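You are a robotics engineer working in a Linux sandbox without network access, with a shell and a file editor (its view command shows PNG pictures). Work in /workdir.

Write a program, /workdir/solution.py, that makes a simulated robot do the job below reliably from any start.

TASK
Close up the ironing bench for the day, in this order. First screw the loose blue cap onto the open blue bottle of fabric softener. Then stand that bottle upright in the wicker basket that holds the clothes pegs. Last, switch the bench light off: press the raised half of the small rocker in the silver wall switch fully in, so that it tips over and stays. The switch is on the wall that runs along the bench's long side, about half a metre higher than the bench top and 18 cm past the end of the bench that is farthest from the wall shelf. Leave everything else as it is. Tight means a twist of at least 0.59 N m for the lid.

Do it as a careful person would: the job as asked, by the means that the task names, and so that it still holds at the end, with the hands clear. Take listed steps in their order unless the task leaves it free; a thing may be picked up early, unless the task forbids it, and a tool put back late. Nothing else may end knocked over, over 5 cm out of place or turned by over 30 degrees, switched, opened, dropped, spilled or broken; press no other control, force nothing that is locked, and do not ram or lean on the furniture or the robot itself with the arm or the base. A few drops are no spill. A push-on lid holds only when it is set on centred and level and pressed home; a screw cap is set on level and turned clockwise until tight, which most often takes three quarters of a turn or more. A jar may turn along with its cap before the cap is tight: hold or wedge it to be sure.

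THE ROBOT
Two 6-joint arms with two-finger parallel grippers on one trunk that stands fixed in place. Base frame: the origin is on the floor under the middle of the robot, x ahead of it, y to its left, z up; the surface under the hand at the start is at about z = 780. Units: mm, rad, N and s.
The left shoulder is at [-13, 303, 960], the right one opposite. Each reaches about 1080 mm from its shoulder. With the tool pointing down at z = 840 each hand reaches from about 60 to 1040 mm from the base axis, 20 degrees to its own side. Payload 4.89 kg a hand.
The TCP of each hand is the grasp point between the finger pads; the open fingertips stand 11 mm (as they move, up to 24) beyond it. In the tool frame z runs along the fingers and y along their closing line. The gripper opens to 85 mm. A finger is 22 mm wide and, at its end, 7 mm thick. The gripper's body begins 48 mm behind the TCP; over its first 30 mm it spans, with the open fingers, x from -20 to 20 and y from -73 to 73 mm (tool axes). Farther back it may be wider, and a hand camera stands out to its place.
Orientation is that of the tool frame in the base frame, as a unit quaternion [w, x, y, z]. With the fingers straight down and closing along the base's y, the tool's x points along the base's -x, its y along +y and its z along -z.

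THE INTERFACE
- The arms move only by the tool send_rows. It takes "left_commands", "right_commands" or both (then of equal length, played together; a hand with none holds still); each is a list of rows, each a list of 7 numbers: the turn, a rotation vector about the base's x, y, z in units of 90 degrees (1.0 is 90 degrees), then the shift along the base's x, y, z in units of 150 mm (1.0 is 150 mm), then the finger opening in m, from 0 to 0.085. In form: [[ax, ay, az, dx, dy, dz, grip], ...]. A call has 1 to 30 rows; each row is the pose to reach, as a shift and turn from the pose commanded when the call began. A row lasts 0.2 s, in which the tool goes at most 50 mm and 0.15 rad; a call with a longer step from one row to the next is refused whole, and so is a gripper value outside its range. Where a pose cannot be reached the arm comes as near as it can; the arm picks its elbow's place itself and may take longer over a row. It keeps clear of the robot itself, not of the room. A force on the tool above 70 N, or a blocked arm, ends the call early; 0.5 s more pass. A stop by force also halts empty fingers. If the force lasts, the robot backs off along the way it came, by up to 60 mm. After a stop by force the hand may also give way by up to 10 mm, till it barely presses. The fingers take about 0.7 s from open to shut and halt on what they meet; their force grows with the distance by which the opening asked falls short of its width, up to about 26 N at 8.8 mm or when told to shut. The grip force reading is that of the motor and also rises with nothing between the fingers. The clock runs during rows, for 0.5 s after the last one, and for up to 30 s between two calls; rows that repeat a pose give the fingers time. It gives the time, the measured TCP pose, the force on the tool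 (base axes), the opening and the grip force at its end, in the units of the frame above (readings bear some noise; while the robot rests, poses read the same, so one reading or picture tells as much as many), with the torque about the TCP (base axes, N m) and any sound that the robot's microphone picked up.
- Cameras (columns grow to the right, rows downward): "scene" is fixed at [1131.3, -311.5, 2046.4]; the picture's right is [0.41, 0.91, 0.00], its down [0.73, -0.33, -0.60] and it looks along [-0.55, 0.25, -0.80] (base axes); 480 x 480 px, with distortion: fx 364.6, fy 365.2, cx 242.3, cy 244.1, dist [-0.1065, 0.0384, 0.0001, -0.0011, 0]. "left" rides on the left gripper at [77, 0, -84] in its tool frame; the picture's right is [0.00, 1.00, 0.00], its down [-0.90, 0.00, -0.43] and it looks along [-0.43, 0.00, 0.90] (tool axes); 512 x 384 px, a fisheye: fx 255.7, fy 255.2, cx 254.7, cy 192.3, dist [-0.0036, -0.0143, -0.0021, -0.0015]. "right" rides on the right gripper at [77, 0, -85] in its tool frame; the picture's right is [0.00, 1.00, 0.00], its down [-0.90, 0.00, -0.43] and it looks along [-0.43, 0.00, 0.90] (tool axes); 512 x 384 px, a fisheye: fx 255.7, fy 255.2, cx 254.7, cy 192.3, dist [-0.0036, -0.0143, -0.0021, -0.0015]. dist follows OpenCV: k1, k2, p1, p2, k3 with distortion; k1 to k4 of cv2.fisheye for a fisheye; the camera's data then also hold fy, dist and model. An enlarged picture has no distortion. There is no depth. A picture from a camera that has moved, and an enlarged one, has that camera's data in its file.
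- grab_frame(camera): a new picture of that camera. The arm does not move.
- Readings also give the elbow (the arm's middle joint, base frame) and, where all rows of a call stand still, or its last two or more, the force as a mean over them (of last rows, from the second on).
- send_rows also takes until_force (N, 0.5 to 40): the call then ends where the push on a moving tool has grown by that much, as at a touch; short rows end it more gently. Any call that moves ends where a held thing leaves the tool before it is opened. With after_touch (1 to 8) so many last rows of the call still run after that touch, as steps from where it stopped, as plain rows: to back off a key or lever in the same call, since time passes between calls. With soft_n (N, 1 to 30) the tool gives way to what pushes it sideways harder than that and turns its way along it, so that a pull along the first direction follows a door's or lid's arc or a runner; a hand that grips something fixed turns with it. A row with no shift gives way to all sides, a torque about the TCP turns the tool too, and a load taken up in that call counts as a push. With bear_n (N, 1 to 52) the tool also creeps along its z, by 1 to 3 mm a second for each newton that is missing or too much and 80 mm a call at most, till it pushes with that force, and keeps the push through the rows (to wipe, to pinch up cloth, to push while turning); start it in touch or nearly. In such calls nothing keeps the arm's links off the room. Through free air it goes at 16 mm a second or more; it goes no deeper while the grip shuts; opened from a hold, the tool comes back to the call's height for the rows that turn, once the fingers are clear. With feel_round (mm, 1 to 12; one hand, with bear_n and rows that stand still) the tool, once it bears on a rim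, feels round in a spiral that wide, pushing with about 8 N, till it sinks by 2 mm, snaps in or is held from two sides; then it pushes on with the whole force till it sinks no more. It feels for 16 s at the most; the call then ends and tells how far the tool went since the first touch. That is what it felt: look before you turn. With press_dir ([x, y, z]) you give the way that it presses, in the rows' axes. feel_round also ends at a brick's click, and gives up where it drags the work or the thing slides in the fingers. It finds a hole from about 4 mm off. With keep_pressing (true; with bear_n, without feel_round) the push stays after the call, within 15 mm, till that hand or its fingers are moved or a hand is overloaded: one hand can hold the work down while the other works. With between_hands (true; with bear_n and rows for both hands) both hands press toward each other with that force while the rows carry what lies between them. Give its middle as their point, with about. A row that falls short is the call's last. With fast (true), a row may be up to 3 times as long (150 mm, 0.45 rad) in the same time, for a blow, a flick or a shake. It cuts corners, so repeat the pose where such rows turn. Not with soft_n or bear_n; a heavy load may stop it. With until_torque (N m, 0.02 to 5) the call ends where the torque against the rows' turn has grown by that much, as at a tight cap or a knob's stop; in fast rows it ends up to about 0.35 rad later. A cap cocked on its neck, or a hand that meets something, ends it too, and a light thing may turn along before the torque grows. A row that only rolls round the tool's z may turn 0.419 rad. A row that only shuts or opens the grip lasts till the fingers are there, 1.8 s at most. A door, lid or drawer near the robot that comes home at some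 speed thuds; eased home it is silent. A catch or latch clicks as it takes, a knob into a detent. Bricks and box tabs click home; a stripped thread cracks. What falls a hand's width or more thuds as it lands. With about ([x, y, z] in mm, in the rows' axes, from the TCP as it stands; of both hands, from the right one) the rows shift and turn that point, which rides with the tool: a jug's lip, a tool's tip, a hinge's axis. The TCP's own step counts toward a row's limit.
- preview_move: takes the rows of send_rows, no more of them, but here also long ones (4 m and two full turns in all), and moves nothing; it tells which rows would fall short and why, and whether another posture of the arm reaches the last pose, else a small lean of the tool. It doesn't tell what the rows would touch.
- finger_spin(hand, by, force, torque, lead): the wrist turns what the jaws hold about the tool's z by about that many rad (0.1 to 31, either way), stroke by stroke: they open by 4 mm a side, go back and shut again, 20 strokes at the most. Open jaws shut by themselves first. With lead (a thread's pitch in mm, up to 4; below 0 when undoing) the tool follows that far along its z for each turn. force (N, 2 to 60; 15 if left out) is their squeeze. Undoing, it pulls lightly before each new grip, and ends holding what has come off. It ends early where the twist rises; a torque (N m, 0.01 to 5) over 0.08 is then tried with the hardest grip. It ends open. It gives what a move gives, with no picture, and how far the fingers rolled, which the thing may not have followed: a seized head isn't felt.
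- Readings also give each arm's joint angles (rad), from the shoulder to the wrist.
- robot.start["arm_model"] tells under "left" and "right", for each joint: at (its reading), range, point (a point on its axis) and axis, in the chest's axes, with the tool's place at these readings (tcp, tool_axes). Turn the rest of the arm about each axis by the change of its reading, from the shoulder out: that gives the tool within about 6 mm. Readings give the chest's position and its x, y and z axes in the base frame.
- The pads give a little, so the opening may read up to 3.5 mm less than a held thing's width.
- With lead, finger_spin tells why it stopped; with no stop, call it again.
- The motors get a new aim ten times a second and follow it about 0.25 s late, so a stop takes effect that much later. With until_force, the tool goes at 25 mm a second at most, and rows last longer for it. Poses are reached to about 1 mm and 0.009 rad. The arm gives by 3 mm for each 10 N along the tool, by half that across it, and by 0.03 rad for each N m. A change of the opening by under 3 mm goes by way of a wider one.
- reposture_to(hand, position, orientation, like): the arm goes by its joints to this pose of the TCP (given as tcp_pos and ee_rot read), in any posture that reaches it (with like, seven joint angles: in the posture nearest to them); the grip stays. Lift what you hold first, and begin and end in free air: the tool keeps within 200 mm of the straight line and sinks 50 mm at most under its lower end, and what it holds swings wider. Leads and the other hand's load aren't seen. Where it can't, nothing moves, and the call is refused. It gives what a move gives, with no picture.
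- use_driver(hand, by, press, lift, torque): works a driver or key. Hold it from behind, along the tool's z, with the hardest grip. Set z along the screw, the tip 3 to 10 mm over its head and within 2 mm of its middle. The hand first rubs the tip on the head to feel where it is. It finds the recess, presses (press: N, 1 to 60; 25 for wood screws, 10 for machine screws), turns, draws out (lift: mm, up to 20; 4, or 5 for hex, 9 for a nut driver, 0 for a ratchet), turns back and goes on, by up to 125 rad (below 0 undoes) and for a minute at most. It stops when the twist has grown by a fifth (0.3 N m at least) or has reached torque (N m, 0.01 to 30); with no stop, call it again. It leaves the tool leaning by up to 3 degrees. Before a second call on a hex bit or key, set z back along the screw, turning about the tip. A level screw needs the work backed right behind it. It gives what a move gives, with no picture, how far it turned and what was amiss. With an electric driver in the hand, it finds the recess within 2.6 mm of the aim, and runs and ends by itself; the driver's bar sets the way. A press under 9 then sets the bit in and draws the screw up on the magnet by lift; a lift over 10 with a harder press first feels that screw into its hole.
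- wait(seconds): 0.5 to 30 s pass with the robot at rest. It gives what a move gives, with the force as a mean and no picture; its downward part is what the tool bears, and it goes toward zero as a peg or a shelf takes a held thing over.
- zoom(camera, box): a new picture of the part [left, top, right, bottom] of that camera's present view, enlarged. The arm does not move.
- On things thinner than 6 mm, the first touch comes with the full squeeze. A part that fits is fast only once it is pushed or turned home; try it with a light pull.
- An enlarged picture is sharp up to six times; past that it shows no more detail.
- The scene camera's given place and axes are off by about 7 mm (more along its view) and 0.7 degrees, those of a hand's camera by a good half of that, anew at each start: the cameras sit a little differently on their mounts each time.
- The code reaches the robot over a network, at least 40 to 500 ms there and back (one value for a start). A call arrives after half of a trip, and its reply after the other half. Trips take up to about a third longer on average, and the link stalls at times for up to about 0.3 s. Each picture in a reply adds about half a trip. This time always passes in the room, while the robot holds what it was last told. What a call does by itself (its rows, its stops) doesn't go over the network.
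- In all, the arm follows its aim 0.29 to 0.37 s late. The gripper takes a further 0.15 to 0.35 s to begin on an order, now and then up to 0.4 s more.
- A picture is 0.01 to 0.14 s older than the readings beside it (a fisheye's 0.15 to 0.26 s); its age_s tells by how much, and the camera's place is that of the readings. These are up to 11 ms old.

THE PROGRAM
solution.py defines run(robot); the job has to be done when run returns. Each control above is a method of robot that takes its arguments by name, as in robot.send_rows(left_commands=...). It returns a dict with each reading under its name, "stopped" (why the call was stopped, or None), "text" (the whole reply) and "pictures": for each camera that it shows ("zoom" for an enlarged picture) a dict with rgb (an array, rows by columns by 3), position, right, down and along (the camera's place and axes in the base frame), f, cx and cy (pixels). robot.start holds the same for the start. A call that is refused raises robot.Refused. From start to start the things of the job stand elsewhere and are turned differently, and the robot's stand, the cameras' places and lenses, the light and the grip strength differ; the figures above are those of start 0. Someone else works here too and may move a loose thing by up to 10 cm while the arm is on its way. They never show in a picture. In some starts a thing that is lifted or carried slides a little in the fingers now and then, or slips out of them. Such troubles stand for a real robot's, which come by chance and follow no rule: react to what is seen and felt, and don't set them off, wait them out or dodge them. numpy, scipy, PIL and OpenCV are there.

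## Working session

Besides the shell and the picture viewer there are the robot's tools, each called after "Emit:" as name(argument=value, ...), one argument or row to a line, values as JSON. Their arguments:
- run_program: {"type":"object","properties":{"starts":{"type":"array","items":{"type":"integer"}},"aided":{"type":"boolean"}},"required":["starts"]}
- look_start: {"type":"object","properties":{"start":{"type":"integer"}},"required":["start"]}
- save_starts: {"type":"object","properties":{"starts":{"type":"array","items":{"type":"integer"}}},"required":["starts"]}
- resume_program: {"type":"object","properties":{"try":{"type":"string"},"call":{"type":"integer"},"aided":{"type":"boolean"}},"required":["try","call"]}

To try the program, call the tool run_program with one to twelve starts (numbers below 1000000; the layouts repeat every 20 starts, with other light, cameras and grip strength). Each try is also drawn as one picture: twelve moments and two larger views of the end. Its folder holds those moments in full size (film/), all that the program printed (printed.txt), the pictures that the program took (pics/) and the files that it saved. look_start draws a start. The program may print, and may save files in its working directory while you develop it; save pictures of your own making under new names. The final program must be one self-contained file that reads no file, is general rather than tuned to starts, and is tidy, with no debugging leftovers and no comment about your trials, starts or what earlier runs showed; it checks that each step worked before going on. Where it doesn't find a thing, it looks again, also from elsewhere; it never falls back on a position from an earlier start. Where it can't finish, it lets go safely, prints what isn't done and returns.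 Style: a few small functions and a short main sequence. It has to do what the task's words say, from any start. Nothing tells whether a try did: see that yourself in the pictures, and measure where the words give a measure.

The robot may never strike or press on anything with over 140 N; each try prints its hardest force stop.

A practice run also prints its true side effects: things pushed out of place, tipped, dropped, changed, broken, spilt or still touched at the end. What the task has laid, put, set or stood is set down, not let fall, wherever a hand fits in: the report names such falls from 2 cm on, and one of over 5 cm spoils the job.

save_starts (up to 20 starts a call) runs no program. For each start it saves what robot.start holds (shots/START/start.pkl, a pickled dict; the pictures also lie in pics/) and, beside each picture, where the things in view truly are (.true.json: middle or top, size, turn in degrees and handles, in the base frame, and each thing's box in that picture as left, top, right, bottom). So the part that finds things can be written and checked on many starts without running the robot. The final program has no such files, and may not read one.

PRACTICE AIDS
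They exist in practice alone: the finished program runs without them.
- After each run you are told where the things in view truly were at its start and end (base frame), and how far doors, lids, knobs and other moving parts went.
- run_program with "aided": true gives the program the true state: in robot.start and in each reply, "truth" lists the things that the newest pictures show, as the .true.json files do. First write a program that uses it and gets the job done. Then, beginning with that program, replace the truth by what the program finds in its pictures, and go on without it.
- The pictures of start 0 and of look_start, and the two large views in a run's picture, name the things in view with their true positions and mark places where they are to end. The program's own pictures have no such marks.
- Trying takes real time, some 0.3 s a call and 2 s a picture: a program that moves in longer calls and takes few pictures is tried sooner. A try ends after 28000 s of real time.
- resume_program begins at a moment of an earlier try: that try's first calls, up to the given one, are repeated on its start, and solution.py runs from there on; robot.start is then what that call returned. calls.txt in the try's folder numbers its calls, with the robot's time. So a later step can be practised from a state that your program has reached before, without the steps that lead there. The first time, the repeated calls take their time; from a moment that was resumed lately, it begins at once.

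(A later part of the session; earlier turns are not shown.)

```bash
cd /workdir && grep -A75 "basket>carry>take>grip" runs/016_start18/log.txt | head -120 | grep -v "zoom zoom\|grab_frame" | sed 's/stand_in_basket>//' | cut -c1-170; grep -h -A1 "sight_basket>close_up" runs/016_start*/log.txt | grep match | awk '{printf "%s ",$2}'
```

```text
80 141.6 carry>take>grip r [782.9, -390.2, 1019.6] F [-0.2, -0.2, 0.3] T [0.01, -0.04, 0.0] w 54.3 42.1 q6 -1
      TRUE fabric softener [775.0, -389.0, 919.0] -39.0 0
      TRUE lid [775.0, -389.0, 1036.0] -131.0 0
81 144.7 carry>move r [824.4, -342.7, 1152.3] F [0.2, 0.1, -0.3] T [0.02, -0.04, -0.03] w 0.0 35.7 q6 -1 stopped in row 12 (right hand): the held thing left the tool; the
      TRUE fabric softener [796.0, -359.0, 918.0] -37.0 0
      TRUE lid [796.0, -359.0, 1036.0] -130.0 0
>>> Trouble: stopped in row 12 (right hand): the held thing left the tool; the commanded pose is now the measured one.
83 149.4 clear_hands>park>travel>move r [306.1, -235.3, 1424.8] F [0.7, -0.4, 0.6] T [0.03, 0.02, 0.03] w 0.0 35.7 q6 11
       match_shape 0.65 [ 801.5 -359.6  787.   -19. ] 0.1s
87 154.6 sight_basket>travel>move r [778.0, -248.7, 1189.8] F [0.2, -0.1, 0.5] T [0.04, -0.01, 0.01] w 0.0 35.6 q6 -11
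       match_shape 0.46 [ 951.9 -200.6  787.   102.2] 0.1s
90 157.6 carry>look_from_near>travel>move r [757.5, -368.9, 1096.7] F [-0.3, -0.8, 0.5] T [-0.02, 0.0, 0.0] w 0.0 35.3 q6 -17
       match_shape 0.69 [ 803.  -358.1  787.   143.8] 0.1s
93 160.5 carry>take>travel>move r [765.5, -355.5, 1084.4] F [0.4, 0.5, 0.0] T [0.0, -0.03, -0.01] w 0.0 35.1 q6 -0
94 162.1 carry>take>move r [769.6, -355.3, 1079.3] F [-2.0, 0.4, 2.1] T [-0.01, 0.04, -0.03] w 0.0 34.4 q6 -0 stopped in row 1 (right hand): the force on the tool changed
      TRUE fabric softener [797.0, -359.0, 919.0] -37.0 0
      TRUE lid [797.0, -359.0, 1036.0] -129.0 0
>>> Trouble: the fingers met something on the way to the bottle.
95 164.7 clear_hands>let_go>grip r [768.5, -355.1, 1078.7] F [-0.1, -0.3, -0.7] T [-0.01, 0.01, 0.04] w 85.0 0.0 q6 -0
      TRUE fabric softener [796.0, -359.0, 918.0] -37.0 0
      TRUE lid [796.0, -359.0, 1036.0] -129.0 0
96 166.9 clear_hands>let_go>move r [729.5, -351.3, 1148.7] F [-0.2, -0.5, 0.3] T [0.04, -0.01, -0.01] w 85.0 0.1 q6 -0
98 171.3 clear_hands>park>travel>move r [307.6, -235.8, 1421.3] F [-0.5, -1.1, 0.0] T [0.01, 0.01, -0.03] w 85.0 0.1 q6 11
       match_shape 0.66 [ 801.5 -359.6  787.   160.4] 0.1s
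102 176.5 sight_basket>travel>move r [776.0, -243.9, 1189.6] F [-0.2, -0.1, -1.2] T [-0.02, 0.0, 0.0] w 85.0 0.1 q6 -10
       match_shape 0.49 [ 955.4 -199.4  787.   102.4] 0.1s
105 179.6 carry>look_from_near>travel>move r [754.8, -369.3, 1099.0] F [0.1, 0.5, 1.0] T [0.0, -0.01, -0.03] w 85.0 0.0 q6 -17
       match_shape 0.71 [ 803.8 -357.6  787.   143.8] 0.1s
108 182.4 carry>take>travel>move r [766.0, -355.4, 1085.3] F [-0.2, 0.4, 0.2] T [0.0, -0.02, 0.05] w 85.0 0.0 q6 0
109 186.9 carry>take>move r [802.6, -359.2, 1019.8] F [-0.6, 0.2, -0.4] T [-0.01, 0.01, -0.01] w 85.0 0.0 q6 0
110 189.3 carry>take>grip r [802.6, -359.9, 1019.9] F [0.3, -1.4, -0.1] T [-0.02, 0.02, 0.04] w 54.0 42.4 q6 -0
      TRUE fabric softener [797.0, -359.0, 919.0] -37.0 0
      TRUE lid [797.0, -359.0, 1036.0] -129.0 0
111 194.6 carry>move r [955.5, -199.0, 1147.6] F [-0.2, 0.5, -5.8] T [0.04, -0.07, 0.01] w 49.1 43.4 q6 -4
      TRUE fabric softener [947.0, -203.0, 1013.0] -22.0 2
      TRUE lid [949.0, -200.0, 1131.0] -115.0 2
112 196.4 carry>move r [966.7, -192.4, 1148.7] F [0.4, -0.3, -6.5] T [0.07, -0.06, 0.01] w 49.1 43.8 q6 -3
      TRUE fabric softener [959.0, -196.0, 1014.0] -22.0 2
      TRUE lid [961.0, -194.0, 1131.0] -115.0 2
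113 200.7 carry>set_down>move r [964.1, -193.6, 1071.4] F [-0.8, 0.4, -5.3] T [0.06, -0.06, -0.03] w 49.1 43.6 q6 -3 stopped in row 3 (right hand): the force on the tool 
      TRUE fabric softener [957.0, -197.0, 937.0] -22.0 2
      TRUE lid [958.0, -195.0, 1054.0] -115.0 2
114 203.0 carry>set_down>grip r [964.2, -193.6, 1071.4] F [0.7, 0.0, -0.2] T [-0.01, 0.02, -0.03] w 85.2 0.0 q6 -3
      TRUE fabric softener [955.0, -200.0, 936.0] -22.0 0
      TRUE lid [955.0, -200.0, 1054.0] -115.0 0
115 205.0 carry>move r [921.6, -198.7, 1112.3] F [0.0, -0.3, 0.4] T [0.03, -0.01, 0.0] w 85.2 0.1 q6 -3
       match_shape 0.79 [ 961.2 -199.6  805.   -24.4] 0.1s
118 208.0 sight_basket>travel>move r [780.6, -242.4, 1190.2] F [0.6, -0.3, 0.0] T [0.02, 0.02, -0.04] w 85.2 0.0 q6 -10
       match_shape 0.39 [ 952.7 -201.1  787.   102. ] 0.1s
       match_shape 0.38 [ 974.  -186.5  787.   102. ] 0.1s
       match_shape 0.47 [ 944.4 -182.1  787.   101.8] 0.1s
125 211.8 sight_basket>travel>move r [778.1, -226.8, 1189.0] F [0.9, -0.3, -0.5] T [-0.02, -0.01, 0.0] w 85.2 0.0 q6 -10
       match_shape 0.40 [ 953.2 -200.8  787.   102. ] 0.1s
       match_shape 0.38 [ 974.  -186.5  787.   102. ] 0.1s
       match_shape 0.48 [ 950.6 -203.   787.   101. ] 0.1s
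132 215.7 sight_basket>travel>move r [782.0, -243.4, 1188.3] F [0.1, -0.1, 0.8] T [-0.01, 0.02, -0.01] w 85.2 0.1 q6 -10
       match_shape 0.38 [ 952.8 -201.   787.   102. ] 0.1s
       match_shape 0.38 [ 974.  -186.5  787.   102. ] 0.1s
       match_shape 0.46 [ 950.3 -202.5  787.   102. ] 0.1s
>>> Trouble: the hand camera does not find the basket.
139 222.3 clear_hands>park>travel>move r [310.1, -236.5, 1426.4] F [0.0, 0.2, -0.2] T [0.0, 0.01, -0.04] w 85.2 0.0 q6 11
       match_shape 0.79 [ 963.3 -187.6  805.   157.2] 0.1s
143 227.5 sight_basket>travel>move r [780.8, -242.7, 1185.5] F [-0.1, 0.2, -0.2] T [-0.01, -0.01, 0.0] w 85.2 0.1 q6 -10
       match_shape 0.37 [ 952.8 -201.   787.   102. ] 0.1s
       match_shape 0.41 [ 974.  -186.5  787.   102. ] 0.1s
148 230.6 sight_basket>travel>move r [778.3, -236.2, 1186.5] F [-0.4, -0.2, 0.0] T [-0.01, -0.02, 0.0] w 85.2 0.2 q6 -10
       match_shape 0.38 [ 951.5 -200.7  787.   102.8] 0.1s
       match_shape 0.41 [ 974.  -186.5  787.   102. ] 0.1s
153 233.7 sight_basket>travel>move r [778.2, -236.2, 1186.5] F [0.1, 0.4, 0.2] T [0.06, -0.01, 0.02] w 85.2 0.0 q6 -10
       match_shape 0.38 [ 952.5 -201.   787.   102. ] 0.1s
       match_shape 0.40 [ 974.  -186.4  787.   102. ] 0.1s
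>>> Trouble: the hand camera does not find the basket.
158 239.3 clear_hands>park>travel>move r [308.0, -234.9, 1424.8] F [-0.2, -0.1, -0.4] T [0.0, 0.02, -0.01] w 85.2 0.0 q6 11
       match_shape 0.79 [ 964.3 -188.6  805.   157.6] 0.1s
162 244.6 sight_basket>travel>move r [779.8, -234.3, 1188.9] F [-0.3, 0.0, 0.6] T [0.01, 0.0, -0.03] w 85.2 0.0 q6 -10
       match_shape 0.38 [ 952.  -200.7  787.   102.2] 0.1s
0.61 0.47 0.69 0.48 0.75 0.55 0.52 0.46 0.49 0.39 0.40 0.38 0.37 0.38 0.38 0.38 0.38 0.38 0.38 0.38 0.37 0.58 0.56 0.74 0.54 0.84 0.57 0.84 0.54 0.71 0.57 0.83 0.65 0.63 0.42 
```

View /workdir/runs/016_start18/film.png

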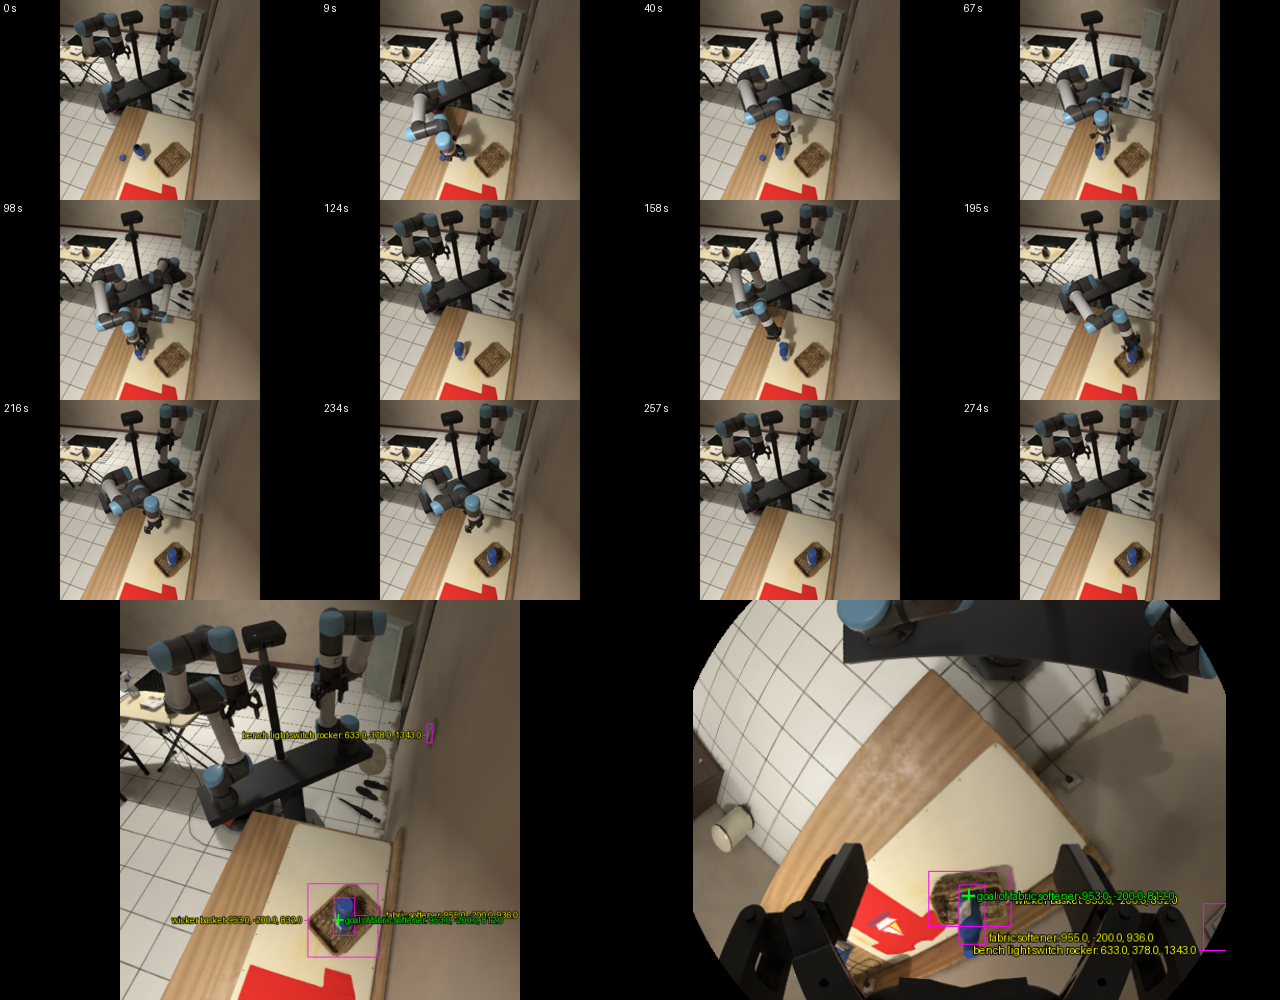

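```bash
cd /workdir; ls; cat build.sh; wc -l src/*.py dev/*.py; cat src/a_see.py
```

```text
build.sh
dev
pics
runs
shots
solution.py
src
start0
v
#!/bin/bash
cd /workdir; cat src/a_see.py src/b_move.py src/c_job.py > dev/sol.py
if [ "$1" = final ]; then cp dev/sol.py solution.py; else cat dev/sol.py $1 dev/log.py > solution.py; fi
   279 src/a_see.py
   266 src/b_move.py
   425 src/c_job.py
    20 dev/e1.py
    13 dev/e2.py
    32 dev/e3.py
    11 dev/e4.py
    31 dev/e5.py
    31 dev/e6.py
    13 dev/edit.py
    85 dev/lib.py
    41 dev/log.py
    11 dev/mont.py
    22 dev/ortho.py
    24 dev/pegs.py
   970 dev/sol.py
    15 dev/sum.py
    15 dev/sw.py
     8 dev/t1.py
     9 dev/t2.py
    16 dev/t3.py
    24 dev/t4.py
    21 dev/t5.py
     5 dev/t6.py
     8 dev/t7.py
  2395 total
"""Close up the ironing bench: cap the softener, stand it in the basket, switch the light off.

Lengths are in mm and angles in degrees, in the base frame.
A thing's place is [x, y, z of its foot, yaw].
A tool pose is [x, y, z, heading, tilt, yaw]: the fingers lean from straight down by tilt
toward heading, and yaw is the hand's unwrapped turn about the vertical.
"""
from functools import partial
from itertools import islice, product

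import cv2
import numpy as np
from scipy.spatial.distance import cdist
from scipy.spatial.transform import Rotation

UP = np.array([0., 0., 1.])

# The bench, measured along the wall from the switch and out from the switch's face.
WOOD_Z, PAD_Z, SWITCH_Z = 780, 787, 1320
BENCH_END, PAD_END = 180, 195
WALL, PAD_BACK, PAD_FRONT, BENCH_FRONT = -12, 22, 532, 800

# Shapes, as sections of (height, half length, half width, squareness).
BOTTLE = [(0, 53, 30, 2.6), (8, 56, 33, 2.6), (53, 56, 33, 2.6), (93, 50, 30, 2.6),
          (140, 56, 32, 2.6), (167, 56, 33, 2.5), (196, 39, 26, 2.7), (215, 26, 26, 2),
          (230, 22, 22, 2), (240, 22, 22, 2)]
CAPPED = BOTTLE[:-1] + [(231, 25, 25, 2), (267, 24, 24, 2)]
CAP = [(0, 25, 25, 2), (35, 24.5, 24.5, 2)]
BASKET = [(0, 112, 77, 9), (84, 130, 95, 9)]
NECK_TOP, CAP_SEAT, PEG_TOP = 263, 234, 18      # heights over the foot of bottle and basket

# The hand in tool axes and the robot's mast, as balls of (x, y, z, radius).
HAND = np.array([(0, 0, -90, 42), (0, 0, -140, 42), (0, 0, -190, 48), (0, 0, -250, 62),
                 (77, 0, -90, 34), (0, 54, -58, 21), (0, -54, -58, 21)], float)
MAST = np.array([(-60, 0, z, 35) for z in range(830, 1500, 60)] + [(-60, 0, 1550, 115)], float)
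CAMERA = np.array([77, 0, -84])
FINGERTIP = np.array([(x, y, 24) for x in (-11, 11) for y in (-7, 7)], float)

TILTS = 0, 15, 30, 45, 60, 70
SWAY = 160                                      # mm at the foot of a hanging bottle for each N m
TIGHT, AIMED_TWIST = .59, .82                   # N m


class Trouble(Exception):
    """A step did not go as it should."""


# ---------------------------------------------------------------- geometry

def level(angle):
    """The horizontal unit vector at this angle."""
    angle = np.radians(angle)
    return np.stack([np.cos(angle), np.sin(angle), np.zeros_like(angle)], -1)


def bearing(vector):
    return np.degrees(np.arctan2(vector[..., 1], vector[..., 0]))


def wrap(angle, period=360):
    return (angle + period / 2) % period - period / 2


def dot(a, b):
    return np.sum(a * b, -1)


def apart(a, b):
    """The horizontal distance between two points."""
    return np.linalg.norm(a[..., :2] - b[..., :2], axis=-1)


def rings(shape, place, count=36):
    """The sections of a shape that stands at a place, as rings of points."""
    z, length, width, power = np.array(shape, float).T[..., None]
    x, y, _ = level(np.arange(count) * 360 / count).T
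    scale = (abs(x) ** power + abs(y) ** power) ** (-1 / power)
    local = np.stack(np.broadcast_arrays(length * x * scale, width * y * scale, z), -1)
    return place[:3] + local @ [level(place[3]), level(place[3] + 90), UP]


class Bench:
    """The bench's frame: along the wall from the switch, out from the wall, and up."""

    def __init__(self, origin, angle):
        self.origin, self.angle = origin, angle
        self.axes = np.array([level(angle), level(angle - 90), UP])

    def point(self, along, out, z):
        return self.origin + np.stack(np.broadcast_arrays(along, out, z), -1) @ self.axes

    def local(self, points):
        return np.moveaxis((points[..., :3] - self.origin) @ self.axes.T, -1, 0)


# ---------------------------------------------------------------- pictures

def project(picture, points):
    """The pixels at which points show."""
    axes = np.array([picture['right'], picture['down'], picture['along']])
    seen = (points - picture['position']) @ axes.T
    radius = np.hypot(seen[..., 0], seen[..., 1]) + 1e-9
    angle = np.arctan2(radius, seen[..., 2])
    k = picture.get('dist', np.zeros(4))
    if picture.get('model') == 'fisheye':
        off = np.minimum(angle, 1.4)
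    else:
        off, k = np.tan(np.minimum(angle, 1.4)), k[:2]
    off = off * np.polyval([*k[::-1], 1], off ** 2)
    focal = [picture['f'], picture.get('fy', picture['f'])]
    return seen[..., :2] * (off / radius)[..., None] * focal + [picture['cx'], picture['cy']]


def sample(picture, image, grid):
    """An image's values at a grid of points."""
    pixels = project(picture, grid).astype(np.float32)
    return cv2.remap(image, pixels, None, cv2.INTER_LINEAR)


def pixels_per_mm(picture, point):
    return picture['f'] / np.linalg.norm(point[:3] - picture['position'])


def blur(image, sigma):
    return cv2.GaussianBlur(image.astype(np.float32), (0, 0), max(sigma, .4))


def colours(picture):
    return cv2.split(blur(picture['rgb'], .7))


def warmth(picture):
    red, _, blue = colours(picture)
    return (red - blue) / (red + blue + 20)


def blueness(picture, scale):
    """1 on deep blue plastic, 0 elsewhere."""
    red, green, blue = colours(picture)
    lead = np.minimum(blue - red, 1.5 * (blue - green) - np.maximum(green - red, 0))
    return np.clip(lead / (blue + 15) * 8 - .3, 0, 1)


def relief(picture, scale, fine=.3, coarse=2.):
    """How much lighter each pixel is than its surroundings."""
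    light = np.log(picture['rgb'].mean(-1) + 10)
    return blur(light, fine * scale) - blur(light, max(coarse * scale, 1.2))


def wickerness(picture, scale):
    """1 on brown, finely patterned surfaces, 0 elsewhere."""
    pattern = np.minimum(abs(relief(picture, scale, .7, 2.5)), .06)
    return (np.clip(blur(pattern, 3 * scale) * 50 - .9, 0, 1)
            * np.clip(blur(warmth(picture), 2 * scale) * 12 - .8, 0, 1))


def silhouette(picture, sections):
    """The mask of a solid that is given as a stack of rings."""
    mask = np.zeros(picture['rgb'].shape[:2], np.uint8)
    pixels = np.round(project(picture, sections) * 16).astype(np.int32)
    for lower in range(max(len(pixels) - 1, 1)):
        hull = cv2.convexHull(pixels[lower:lower + 2].reshape(-1, 2))
        cv2.fillConvexPoly(mask, hull, 1, shift=4)
    return mask


def covered(image, mask):
    return cv2.mean(image, mask)[0] * cv2.countNonZero(mask)


def climb(score, start, steps, halvings=6):
    """The best score near a start and its state, by a pattern search."""
    state = np.array(start, float)
    best = score(state)
    moves = [sign * move for move in np.diag(steps) if move.any() for sign in (1, -1)]
    for size in .5 ** np.arange(halvings):
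        for _ in range(12):
            before = best
            for move in moves:
                value = score(state + size * move)
                if value > best:
                    best, state = value, state + size * move
            if best == before:
                break
    return best, state


def best_of(results):
    return max(results, key=lambda result: result[0])


def find_bench(pictures):
    """The frame in which the cream pad and the bare wood beside it fit the pictures best."""
    pads, woods = [], []
    for picture in pictures:
        red, green, blue = colours(picture)
        cream = (2 * green - red - blue) / (red + green + blue + 60)
        pads.append(np.clip((cream - np.median(cream[green > 50])) * 80, 0, 1) * (green > 50))
        woods.append(np.clip(warmth(picture), 0, .4) * (red < 2 * green))

    def match(angle, cell):
        along, out = np.meshgrid(np.arange(60, 760, cell), np.arange(-60, 900, cell))
        pad = (along > PAD_END) & (out > PAD_BACK) & (out < PAD_FRONT)
        wood = (along > BENCH_END) & (out > PAD_FRONT) & (out < BENCH_FRONT)
        frame, span = Bench(np.array([650., 0, 0]), angle), np.arange(-950., 950, cell)
        grid, scores = frame.point(*np.meshgrid(span, span), PAD_Z), 0
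        for images, area in (pads, pad), (woods, wood):
            plan = sum(sample(picture, image, grid) for picture, image in zip(pictures, images))
            edges = area - blur(area, 4)
            scores += cv2.matchTemplate(plan, edges, cv2.TM_CCORR) / abs(edges).sum()
        _, score, _, (column, row) = cv2.minMaxLoc(scores / len(pictures))
        return score, Bench(frame.point(span[column] - 60, span[row] + 60, 0), angle)

    rough = best_of(match(angle, 16) for angle in range(-180, 180, 4))[1].angle
    return best_of(match(angle, 4) for angle in rough + np.arange(-3, 3.1, .5))


def likely_place(picture, bench, shape, evidence, hidden):
    """The spot on the bench where a picture shows most of a thing's colour."""
    grid = bench.point(*np.meshgrid(np.arange(BENCH_END, 950, 6), np.arange(40, BENCH_FRONT, 6)), PAD_Z)
    image = evidence(picture, pixels_per_mm(picture, grid.mean((0, 1))))
    for sections in hidden:
        image[cv2.dilate(silhouette(picture, sections), np.ones((9, 9))) > 0] = 0
    heights = np.linspace(.15, .95, 6) * shape[-1][0]
    votes = blur(sum(sample(picture, image, grid + z * UP) for z in heights), shape[0][2] / 9)
    return np.array([*grid.reshape(-1, 3)[votes.argmax()], 0])


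def match_shape(picture, shape, evidence, guess, hidden=(), free=(1, 1, 0)):
    """How well a shape's outline matches the picture, up to 1, and the place that fits best."""
    scale = pixels_per_mm(picture, guess)
    image = evidence(picture, scale) - .3
    for sections in hidden:
        image[silhouette(picture, sections) > 0] = 0

    def score(place):
        return covered(image, silhouette(picture, rings(shape, place)))

    steps = 10 * np.array([*free, 0 if shape[0][1] == shape[0][2] else 1.6])
    yaws = (0, 45, 90, 135) if steps[3] else (0,)
    place = best_of(climb(score, [*guess[:3], yaw], steps, 3) for yaw in yaws)[1]
    place = climb(score, place, steps / 5, 4)[1]
    mask = silhouette(picture, rings(shape, place))
    border = cv2.dilate(mask, np.ones((3, 3)), iterations=int(8 * scale) + 1) - mask
    return cv2.mean(image, mask)[0] - cv2.mean(image, border)[0], place


def match_mouth(picture, bottle):
    """The bottle's place, refined by the edge of its mouth as seen from above."""
    light = np.log(colours(picture)[2] + 10)

    def score(place):
        inner, outer = sample(picture, light, rings([(240, r, r, 2) for r in (21, 22.6)], place, 90))
        return np.tanh(4 * (outer - inner)).mean()

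    places = [bottle + [x, y, 0, 0] for x, y in product(np.arange(-6, 6.1, .75), repeat=2)]
    return climb(score, max(places, key=score), [.4, .4, 0, 0], 3)


def match_switch(pictures, bench):
    """The rocker's middle, its raised half (1 upper, -1 lower) and how well that matches."""
    guess = np.array([0., 0, SWITCH_Z])
    scales = [pixels_per_mm(picture, bench.point(*guess)) for picture in pictures]
    images = [relief(picture, scale, coarse=2.5) / scale ** 2 for picture, scale in zip(pictures, scales)]
    side, end = np.array([-1, 1, 1, -1]), np.array([-1, -1, 1, 1])

    def score(state, raised=0):
        along, out, z = state
        plate = [bench.point(along + 42.5 * side, out - depth, z + 42.5 * end) for depth in (10, 5)]
        rocker = [bench.point(along + 21.5 * side, out + rise, z + 27.5 * end)
                  for rise in (-5, 1.2 + 3.3 * raised * end)]
        return sum(covered(image, silhouette(picture, np.array(part)))
                   for picture, image in zip(pictures, images) for part in (plate, rocker)) / len(images)

    shifts = product(range(-24, 25, 6), (-10, 0, 10), range(-72, 73, 6))
    starts = sorted((guess + shift for shift in shifts), key=score)[-4:]
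    quality, state, raised = best_of((*climb(lambda s: score(s, half), start, [3, 3, 3]), half)
                                     for start in starts for half in (1, -1))
    return bench.point(*state), raised, quality
```

```bash
cd /workdir; cat src/b_move.py
```

```text
# ---------------------------------------------------------------- arms

def pose(point, heading, tilt=0, roll=0):
    return np.array([*point[:3], heading, tilt, heading + roll], float)


def attitude(poses):
    heading, tilt, yaw = poses[..., 3], poses[..., 4], poses[..., 5]
    return Rotation.from_euler('ZYZ', np.stack([heading, 180 - tilt, heading - yaw], -1), degrees=True)


def shifted(start, shift=(0, 0, 0), turn=0):
    return start + [*shift, 0, 0, turn]


def backed(start, distance):
    """The pose drawn back along the fingers."""
    return shifted(start, attitude(start).apply([0, 0, -distance]))


def line(corners, step=40, turn=7.5):
    """Poses in short steps from the first of these poses through the others."""
    poses = []
    for start, end in zip(np.array(corners[:-1]), np.array(corners[1:])):
        if min(start[4], end[4]) < 3:
            start[3] = end[3] = max(start, end, key=lambda corner: corner[4])[3]
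        way = end - start
        swing = way[3] * 2 * np.sin(np.radians(max(start[4], end[4])) / 2)
        count = int(max(np.linalg.norm(way[:3]) / step, (np.hypot(swing, way[4]) + abs(way[5])) / turn))
        poses.extend(np.linspace(start, end, count + 2)[1:])
    return np.array(poses)


def gap(balls, others):
    balls = balls.reshape(-1, 4)
    return (cdist(balls[:, :3], others[:, :3]) - balls[:, 3:] - others[:, 3]).min()


class Arm:
    """One arm: its readings, what it can reach clear of the room, and its moves."""

    UPPER, FORE, OFFSET, WRIST, TOOL = 425, 392, 134, 100, 242

    def __init__(self, cell, side):
        self.cell, self.side, self.sign = cell, side, 1 if side == 'left' else -1
        self.base = np.add(cell.reply['arm_model'][side]['point'][0], cell.reply['chest position'])
        self.home = self.aim = self.measured()
        self.opening, self.load, self.trail = 85, None, []
        self.camera_error = np.zeros(3)

    def read(self, name):
        return np.array(self.cell.reply[f'{self.side}_{name}'])

    def measured(self):
        turn = Rotation.from_quat(np.roll(self.read('ee_rot'), -1))
        fingers, joints = turn.apply(UP), np.degrees(self.read('joint angles'))
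        unrolled = pose(self.read('tcp_pos'), bearing(fingers), np.degrees(np.arccos(min(1, -fingers[2]))))
        yaw = unrolled[5] - (attitude(unrolled).inv() * turn).as_rotvec(degrees=True)[2]
        near = self.sign * (joints[6] - joints[0])
        return np.array([*unrolled[:5], near + wrap(yaw - near)])

    def facing(self, point):
        """The heading of the arm's plane when its wrist is over a point."""
        skew = np.arcsin(np.minimum(self.OFFSET / apart(point, self.base), 1))
        return bearing(point[..., :3] - self.base) + self.sign * np.degrees(skew)

    def posture(self, poses):
        """The least slack in the joints (0 at a limit, 1 safely inside), and balls that cover the arm."""
        axes = attitude(poses).as_matrix()
        fingers = axes[..., 2]
        wrist = poses[:, :3] - self.TOOL * fingers
        ahead, left = level(self.facing(wrist)), level(self.facing(wrist) + 90)
        link = np.cross(fingers, left)
        link /= np.linalg.norm(link, axis=-1, keepdims=True)
        knuckle = wrist - self.WRIST * link
        end = knuckle + self.sign * self.OFFSET * left
        span = np.linalg.norm(end - self.base, axis=-1)
        bend = np.arccos(np.clip((span ** 2 - self.UPPER ** 2 - self.FORE ** 2)
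                                 / (2 * self.UPPER * self.FORE), -1, 1))
        lean = (np.arctan2(dot(end - self.base, ahead), end[:, 2] - self.base[2])
                - np.arcsin(self.FORE * np.sin(bend) / span))
        elbow = self.base + self.UPPER * (np.sin(lean)[:, None] * ahead + np.cos(lean)[:, None] * UP)
        pitch = lean + bend + np.arctan2(link[:, 2], dot(link, ahead))
        roll = np.degrees(np.arccos(np.clip(-dot(link, axes[..., 0]), -1, 1)))
        outward = self.sign * dot(fingers, left)
        slack = np.min([(806 - span) / 12, (span - 250) / 12, (2.15 - abs(pitch - 1.55)) / .1, (170 - roll) / 3,
                        (.76 - outward) / .04, (outward + .9) / .04, (apart(wrist, self.base) - 165) / 20,
                        200 - abs(poses[:, 5] - self.facing(wrist))])
        joints = np.concatenate([np.linspace(self.base + 0 * elbow, elbow, 6) - self.sign * self.OFFSET * left,
                                 np.linspace(elbow, end, 7), [knuckle]]).swapaxes(0, 1)
        half = 25 if self.load else self.opening / 2
        hand = np.vstack([HAND] + [[(0, side * (half + 4), 5, 14), (0, side * (half + 16), -27, 19)]
                                   for side in (1, -1)])
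        centres = np.hstack([joints, poses[:, None, :3] + hand[:, :3] @ axes.swapaxes(1, 2)])
        radii = np.broadcast_to([70] * 7 + [50] * 5 + [60] * 2 + [*hand[:, 3]], centres.shape[:2])
        return slack, np.dstack([centres, radii])

    def margin(self, corners, obstacles, spare=0):
        """The least room along these poses, in joint slack or in cm from wall, bench and obstacles."""
        slack, balls = self.posture(line([corners[0], *corners], 25, 10))
        if slack < spare - 1:
            return slack - spare
        _, out, z = self.cell.bench.local(balls) - balls[..., 3]
        room = min((out - np.where(z < 940, PAD_BACK + 20, WALL + 4)).min(), z.min() - WOOD_Z,
                   out[:, :-4].min() - WALL - 20, z[:, :-4].min() - PAD_Z - 15, gap(balls, obstacles))
        return min(slack - spare, room / 10)

    def fits(self, corners, obstacles, spare=1):
        return self.margin(corners, obstacles, spare) > 0

    def rows(self, poses):
        """Poses as rows from the present aim, with turns that run on past half a circle."""
        quats = np.vstack([[0, 0, 0, 1], (attitude(poses) * attitude(self.aim).inv()).as_quat()])
        quats = quats[1:] * np.cumprod(np.sign(dot(quats[1:], quats[:-1])))[:, None]
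        sine = np.linalg.norm(quats[:, :3], axis=1, keepdims=True) + 1e-12
        turns = quats[:, :3] / sine * np.arctan2(sine, quats[:, 3:]) * 4 / np.pi
        rows = np.c_[turns, (poses[:, :3] - self.aim[:3]) / 150, np.full(len(poses), self.opening / 1000)]
        return {f'{self.side}_commands': rows.tolist()}

    def send(self, poses, **limits):
        """Play poses as rows. True if one of the given limits ended them."""
        for first in range(0, len(poses), 30):
            part = np.array(poses[first:first + 30])
            reply = self.cell.reply = self.cell.robot.send_rows(**self.rows(part), **limits)
            self.aim = self.measured() if reply['stopped'] or 'bear_n' in limits else part[-1]
            if 'out of reach' in reply['text'] or reply['stopped'] and not limits:
                raise Trouble(reply['stopped'] or f'the {self.side} arm fell short')
            if reply['stopped']:
                return True
        return False

    def move(self, *corners, step=40, **limits):
        return self.send([*line([self.aim, *corners], step)] + [corners[-1]] * 3, **limits)

    def grip(self, opening):
        """Open or shut the fingers, and give the width at which they halt."""
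        self.opening = opening
        self.send([self.aim] * 4)
        return self.read('grip_width')

    def travel(self, goal, without=()):
        """Go to a pose through free air, by the first of a few ways that is clear."""
        start, end = (shifted(p, UP * max(0, 1140 - p[2])) for p in (self.aim, goal))
        outs = [[], [start]] + [[backed(self.aim, distance)] for distance in (100, 200)]
        obstacles = self.cell.obstacles(self, without)
        needed = np.clip(self.margin([self.aim], obstacles) - .1, -2, 0)
        for middle, first, last in product([[], [self.home]], outs, [[], [end], [backed(goal, 100)]]):
            poses = line([self.aim, *first, *middle, *last, goal], 50, 20)
            if self.margin(poses, obstacles) > needed:
                spread = poses[np.unique(np.linspace(0, len(poses) - 1, 30).astype(int))]
                if 'would fall short' not in self.cell.robot.preview_move(**self.rows(spread))['text']:
                    return self.move(*first, *middle, *last, goal)
        raise Trouble(f'the {self.side} arm finds no clear way')

    def camera(self):
        """The hand camera's data at the present pose."""
        start, now = self.cell.robot.start['pictures'][self.side], self.measured()
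        turn = attitude(now) * attitude(self.home).inv()
        moved = {key: turn.apply(start[key]) for key in ('right', 'down', 'along')}
        return {**start, **moved, 'position': now[:3] + turn.apply(start['position'] - self.home[:3])}

    def close_up(self, points):
        picture = self.cell.zoom(self.side, self.camera(), points)
        return {**picture, 'position': picture['position'] - attitude(self.aim).apply(self.camera_error)}


# ---------------------------------------------------------------- the cell and its things

class Thing:
    def __init__(self, name, shape, evidence, grip_height=None):
        self.name, self.shape, self.evidence, self.grip_height = name, shape, evidence, grip_height
        self.place = None

    def outline(self, place):
        """The widest section of the thing at a place."""
        return rings([max(self.shape, key=lambda section: section[1])], place, 72)[0, :, :2]

    def surround(self, place, margin):
        """Points round the thing at a place, however it is turned."""
        radius = max(np.hypot(s[1], s[2]) if s[3] > 4 else s[1] for s in self.shape) + margin
        return rings([(z, radius, radius, 2) for z in (0, self.shape[-1][0])], place, 8)

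    def balls(self, place):
        solid = CAPPED if self.shape is BOTTLE else self.shape
        points = rings(solid, place, 120 // len(solid)).reshape(-1, 3)
        return np.c_[points, np.full(len(points), 12)]


class Cell:
    """The robot, the bench and the latest known places of the things on it."""

    def __init__(self, robot):
        self.robot, self.reply, self.bench = robot, robot.start, None
        self.arms = Arm(self, 'left'), Arm(self, 'right')
        self.bottle = Thing('bottle', BOTTLE, blueness, 245)
        self.cap = Thing('cap', CAP, blueness, 29)
        self.basket = Thing('basket', BASKET, wickerness)

    def nearest_first(self, point):
        return sorted(self.arms, key=lambda arm: apart(arm.base, point))

    def others(self, *things):
        """The things that stand on the bench, but for these."""
        return [thing for thing in (self.bottle, self.cap, self.basket) if thing.place is not None
                and thing not in [*things, *(arm.load for arm in self.arms)]]

    def ground(self, thing, place):
        """The height of what a thing at a place stands on."""
        if self.basket in self.others(thing):
            rim = self.basket.outline(self.basket.place).astype(np.float32)
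            if cv2.pointPolygonTest(rim, tuple(place[:2]), False) > 0:
                return PAD_Z + PEG_TOP
        return PAD_Z if self.bench.local(place)[1] < PAD_FRONT else WOOD_Z

    def obstacles(self, arm, without=(), other_pose=None):
        """Balls over the mast, the other arm and the things."""
        other = self.arms[arm is self.arms[0]]
        balls = other.posture(np.array([other.aim if other_pose is None else other_pose]))[1][0]
        return np.vstack([np.vstack([MAST, balls]) + [0, 0, 0, 20]]
                         + [thing.balls(thing.place) for thing in self.others(*without)])

    def room_for(self, thing, place):
        """The distance from a thing at a place to the nearest other thing."""
        return min(cdist(thing.outline(place), other.outline(other.place)).min()
                   for other in self.others(thing))

    def frame(self, name):
        return self.robot.grab_frame(camera=name)['pictures'][name]

    def zoom(self, name, camera, points):
        pixels, size = project(camera, points.reshape(-1, 3)), np.array(camera['rgb'].shape[1::-1])
        low = np.clip(pixels.min(0), 0, size - 48).astype(int)
        high = np.clip(pixels.max(0), low + 48, size).astype(int)
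        return self.robot.zoom(camera=name, box=[*low.tolist(), *high.tolist()])['pictures']['zoom']

    def hidden(self, thing):
        return [rings(other.shape, other.place) for other in self.others(thing) if other is self.bottle]

    def spot(self, thing, picture, guess):
        """Update a thing's place from an enlarged picture. False if it does not show there."""
        guess = np.array([*guess[:2], self.ground(thing, guess), 0])
        quality, place = match_shape(picture, thing.shape, thing.evidence, guess, self.hidden(thing))
        if quality > .4:
            thing.place = place
        return quality > .4

    def find(self, thing):
        """Search the bench with each camera in turn, then with each hand held over the bench."""
        for name, arm in [('scene', None), ('right', None), ('left', None)] + [(a.side, a) for a in self.arms]:
            if arm:
                self.park()
                heading = bearing(self.bench.point(550, 450, 0) - arm.base)
                arm.travel(pose(arm.base + 560 * level(heading) + 300 * UP, heading))
            picture = self.frame(name)
            guess = likely_place(picture, self.bench, thing.shape, thing.evidence, self.hidden(thing))
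            if self.spot(thing, self.zoom(name, picture, thing.surround(guess, 60)), guess):
                return arm and self.park()
        raise Trouble(f'the {thing.name} is not to be seen')

    def park(self):
        """Bring both arms home, first the one that has the clearer way."""
        for arm in sorted(self.arms, key=lambda arm: -arm.margin([arm.aim, arm.home], self.obstacles(arm))):
            if not np.allclose(arm.aim, arm.home):
                arm.travel(arm.home)
```

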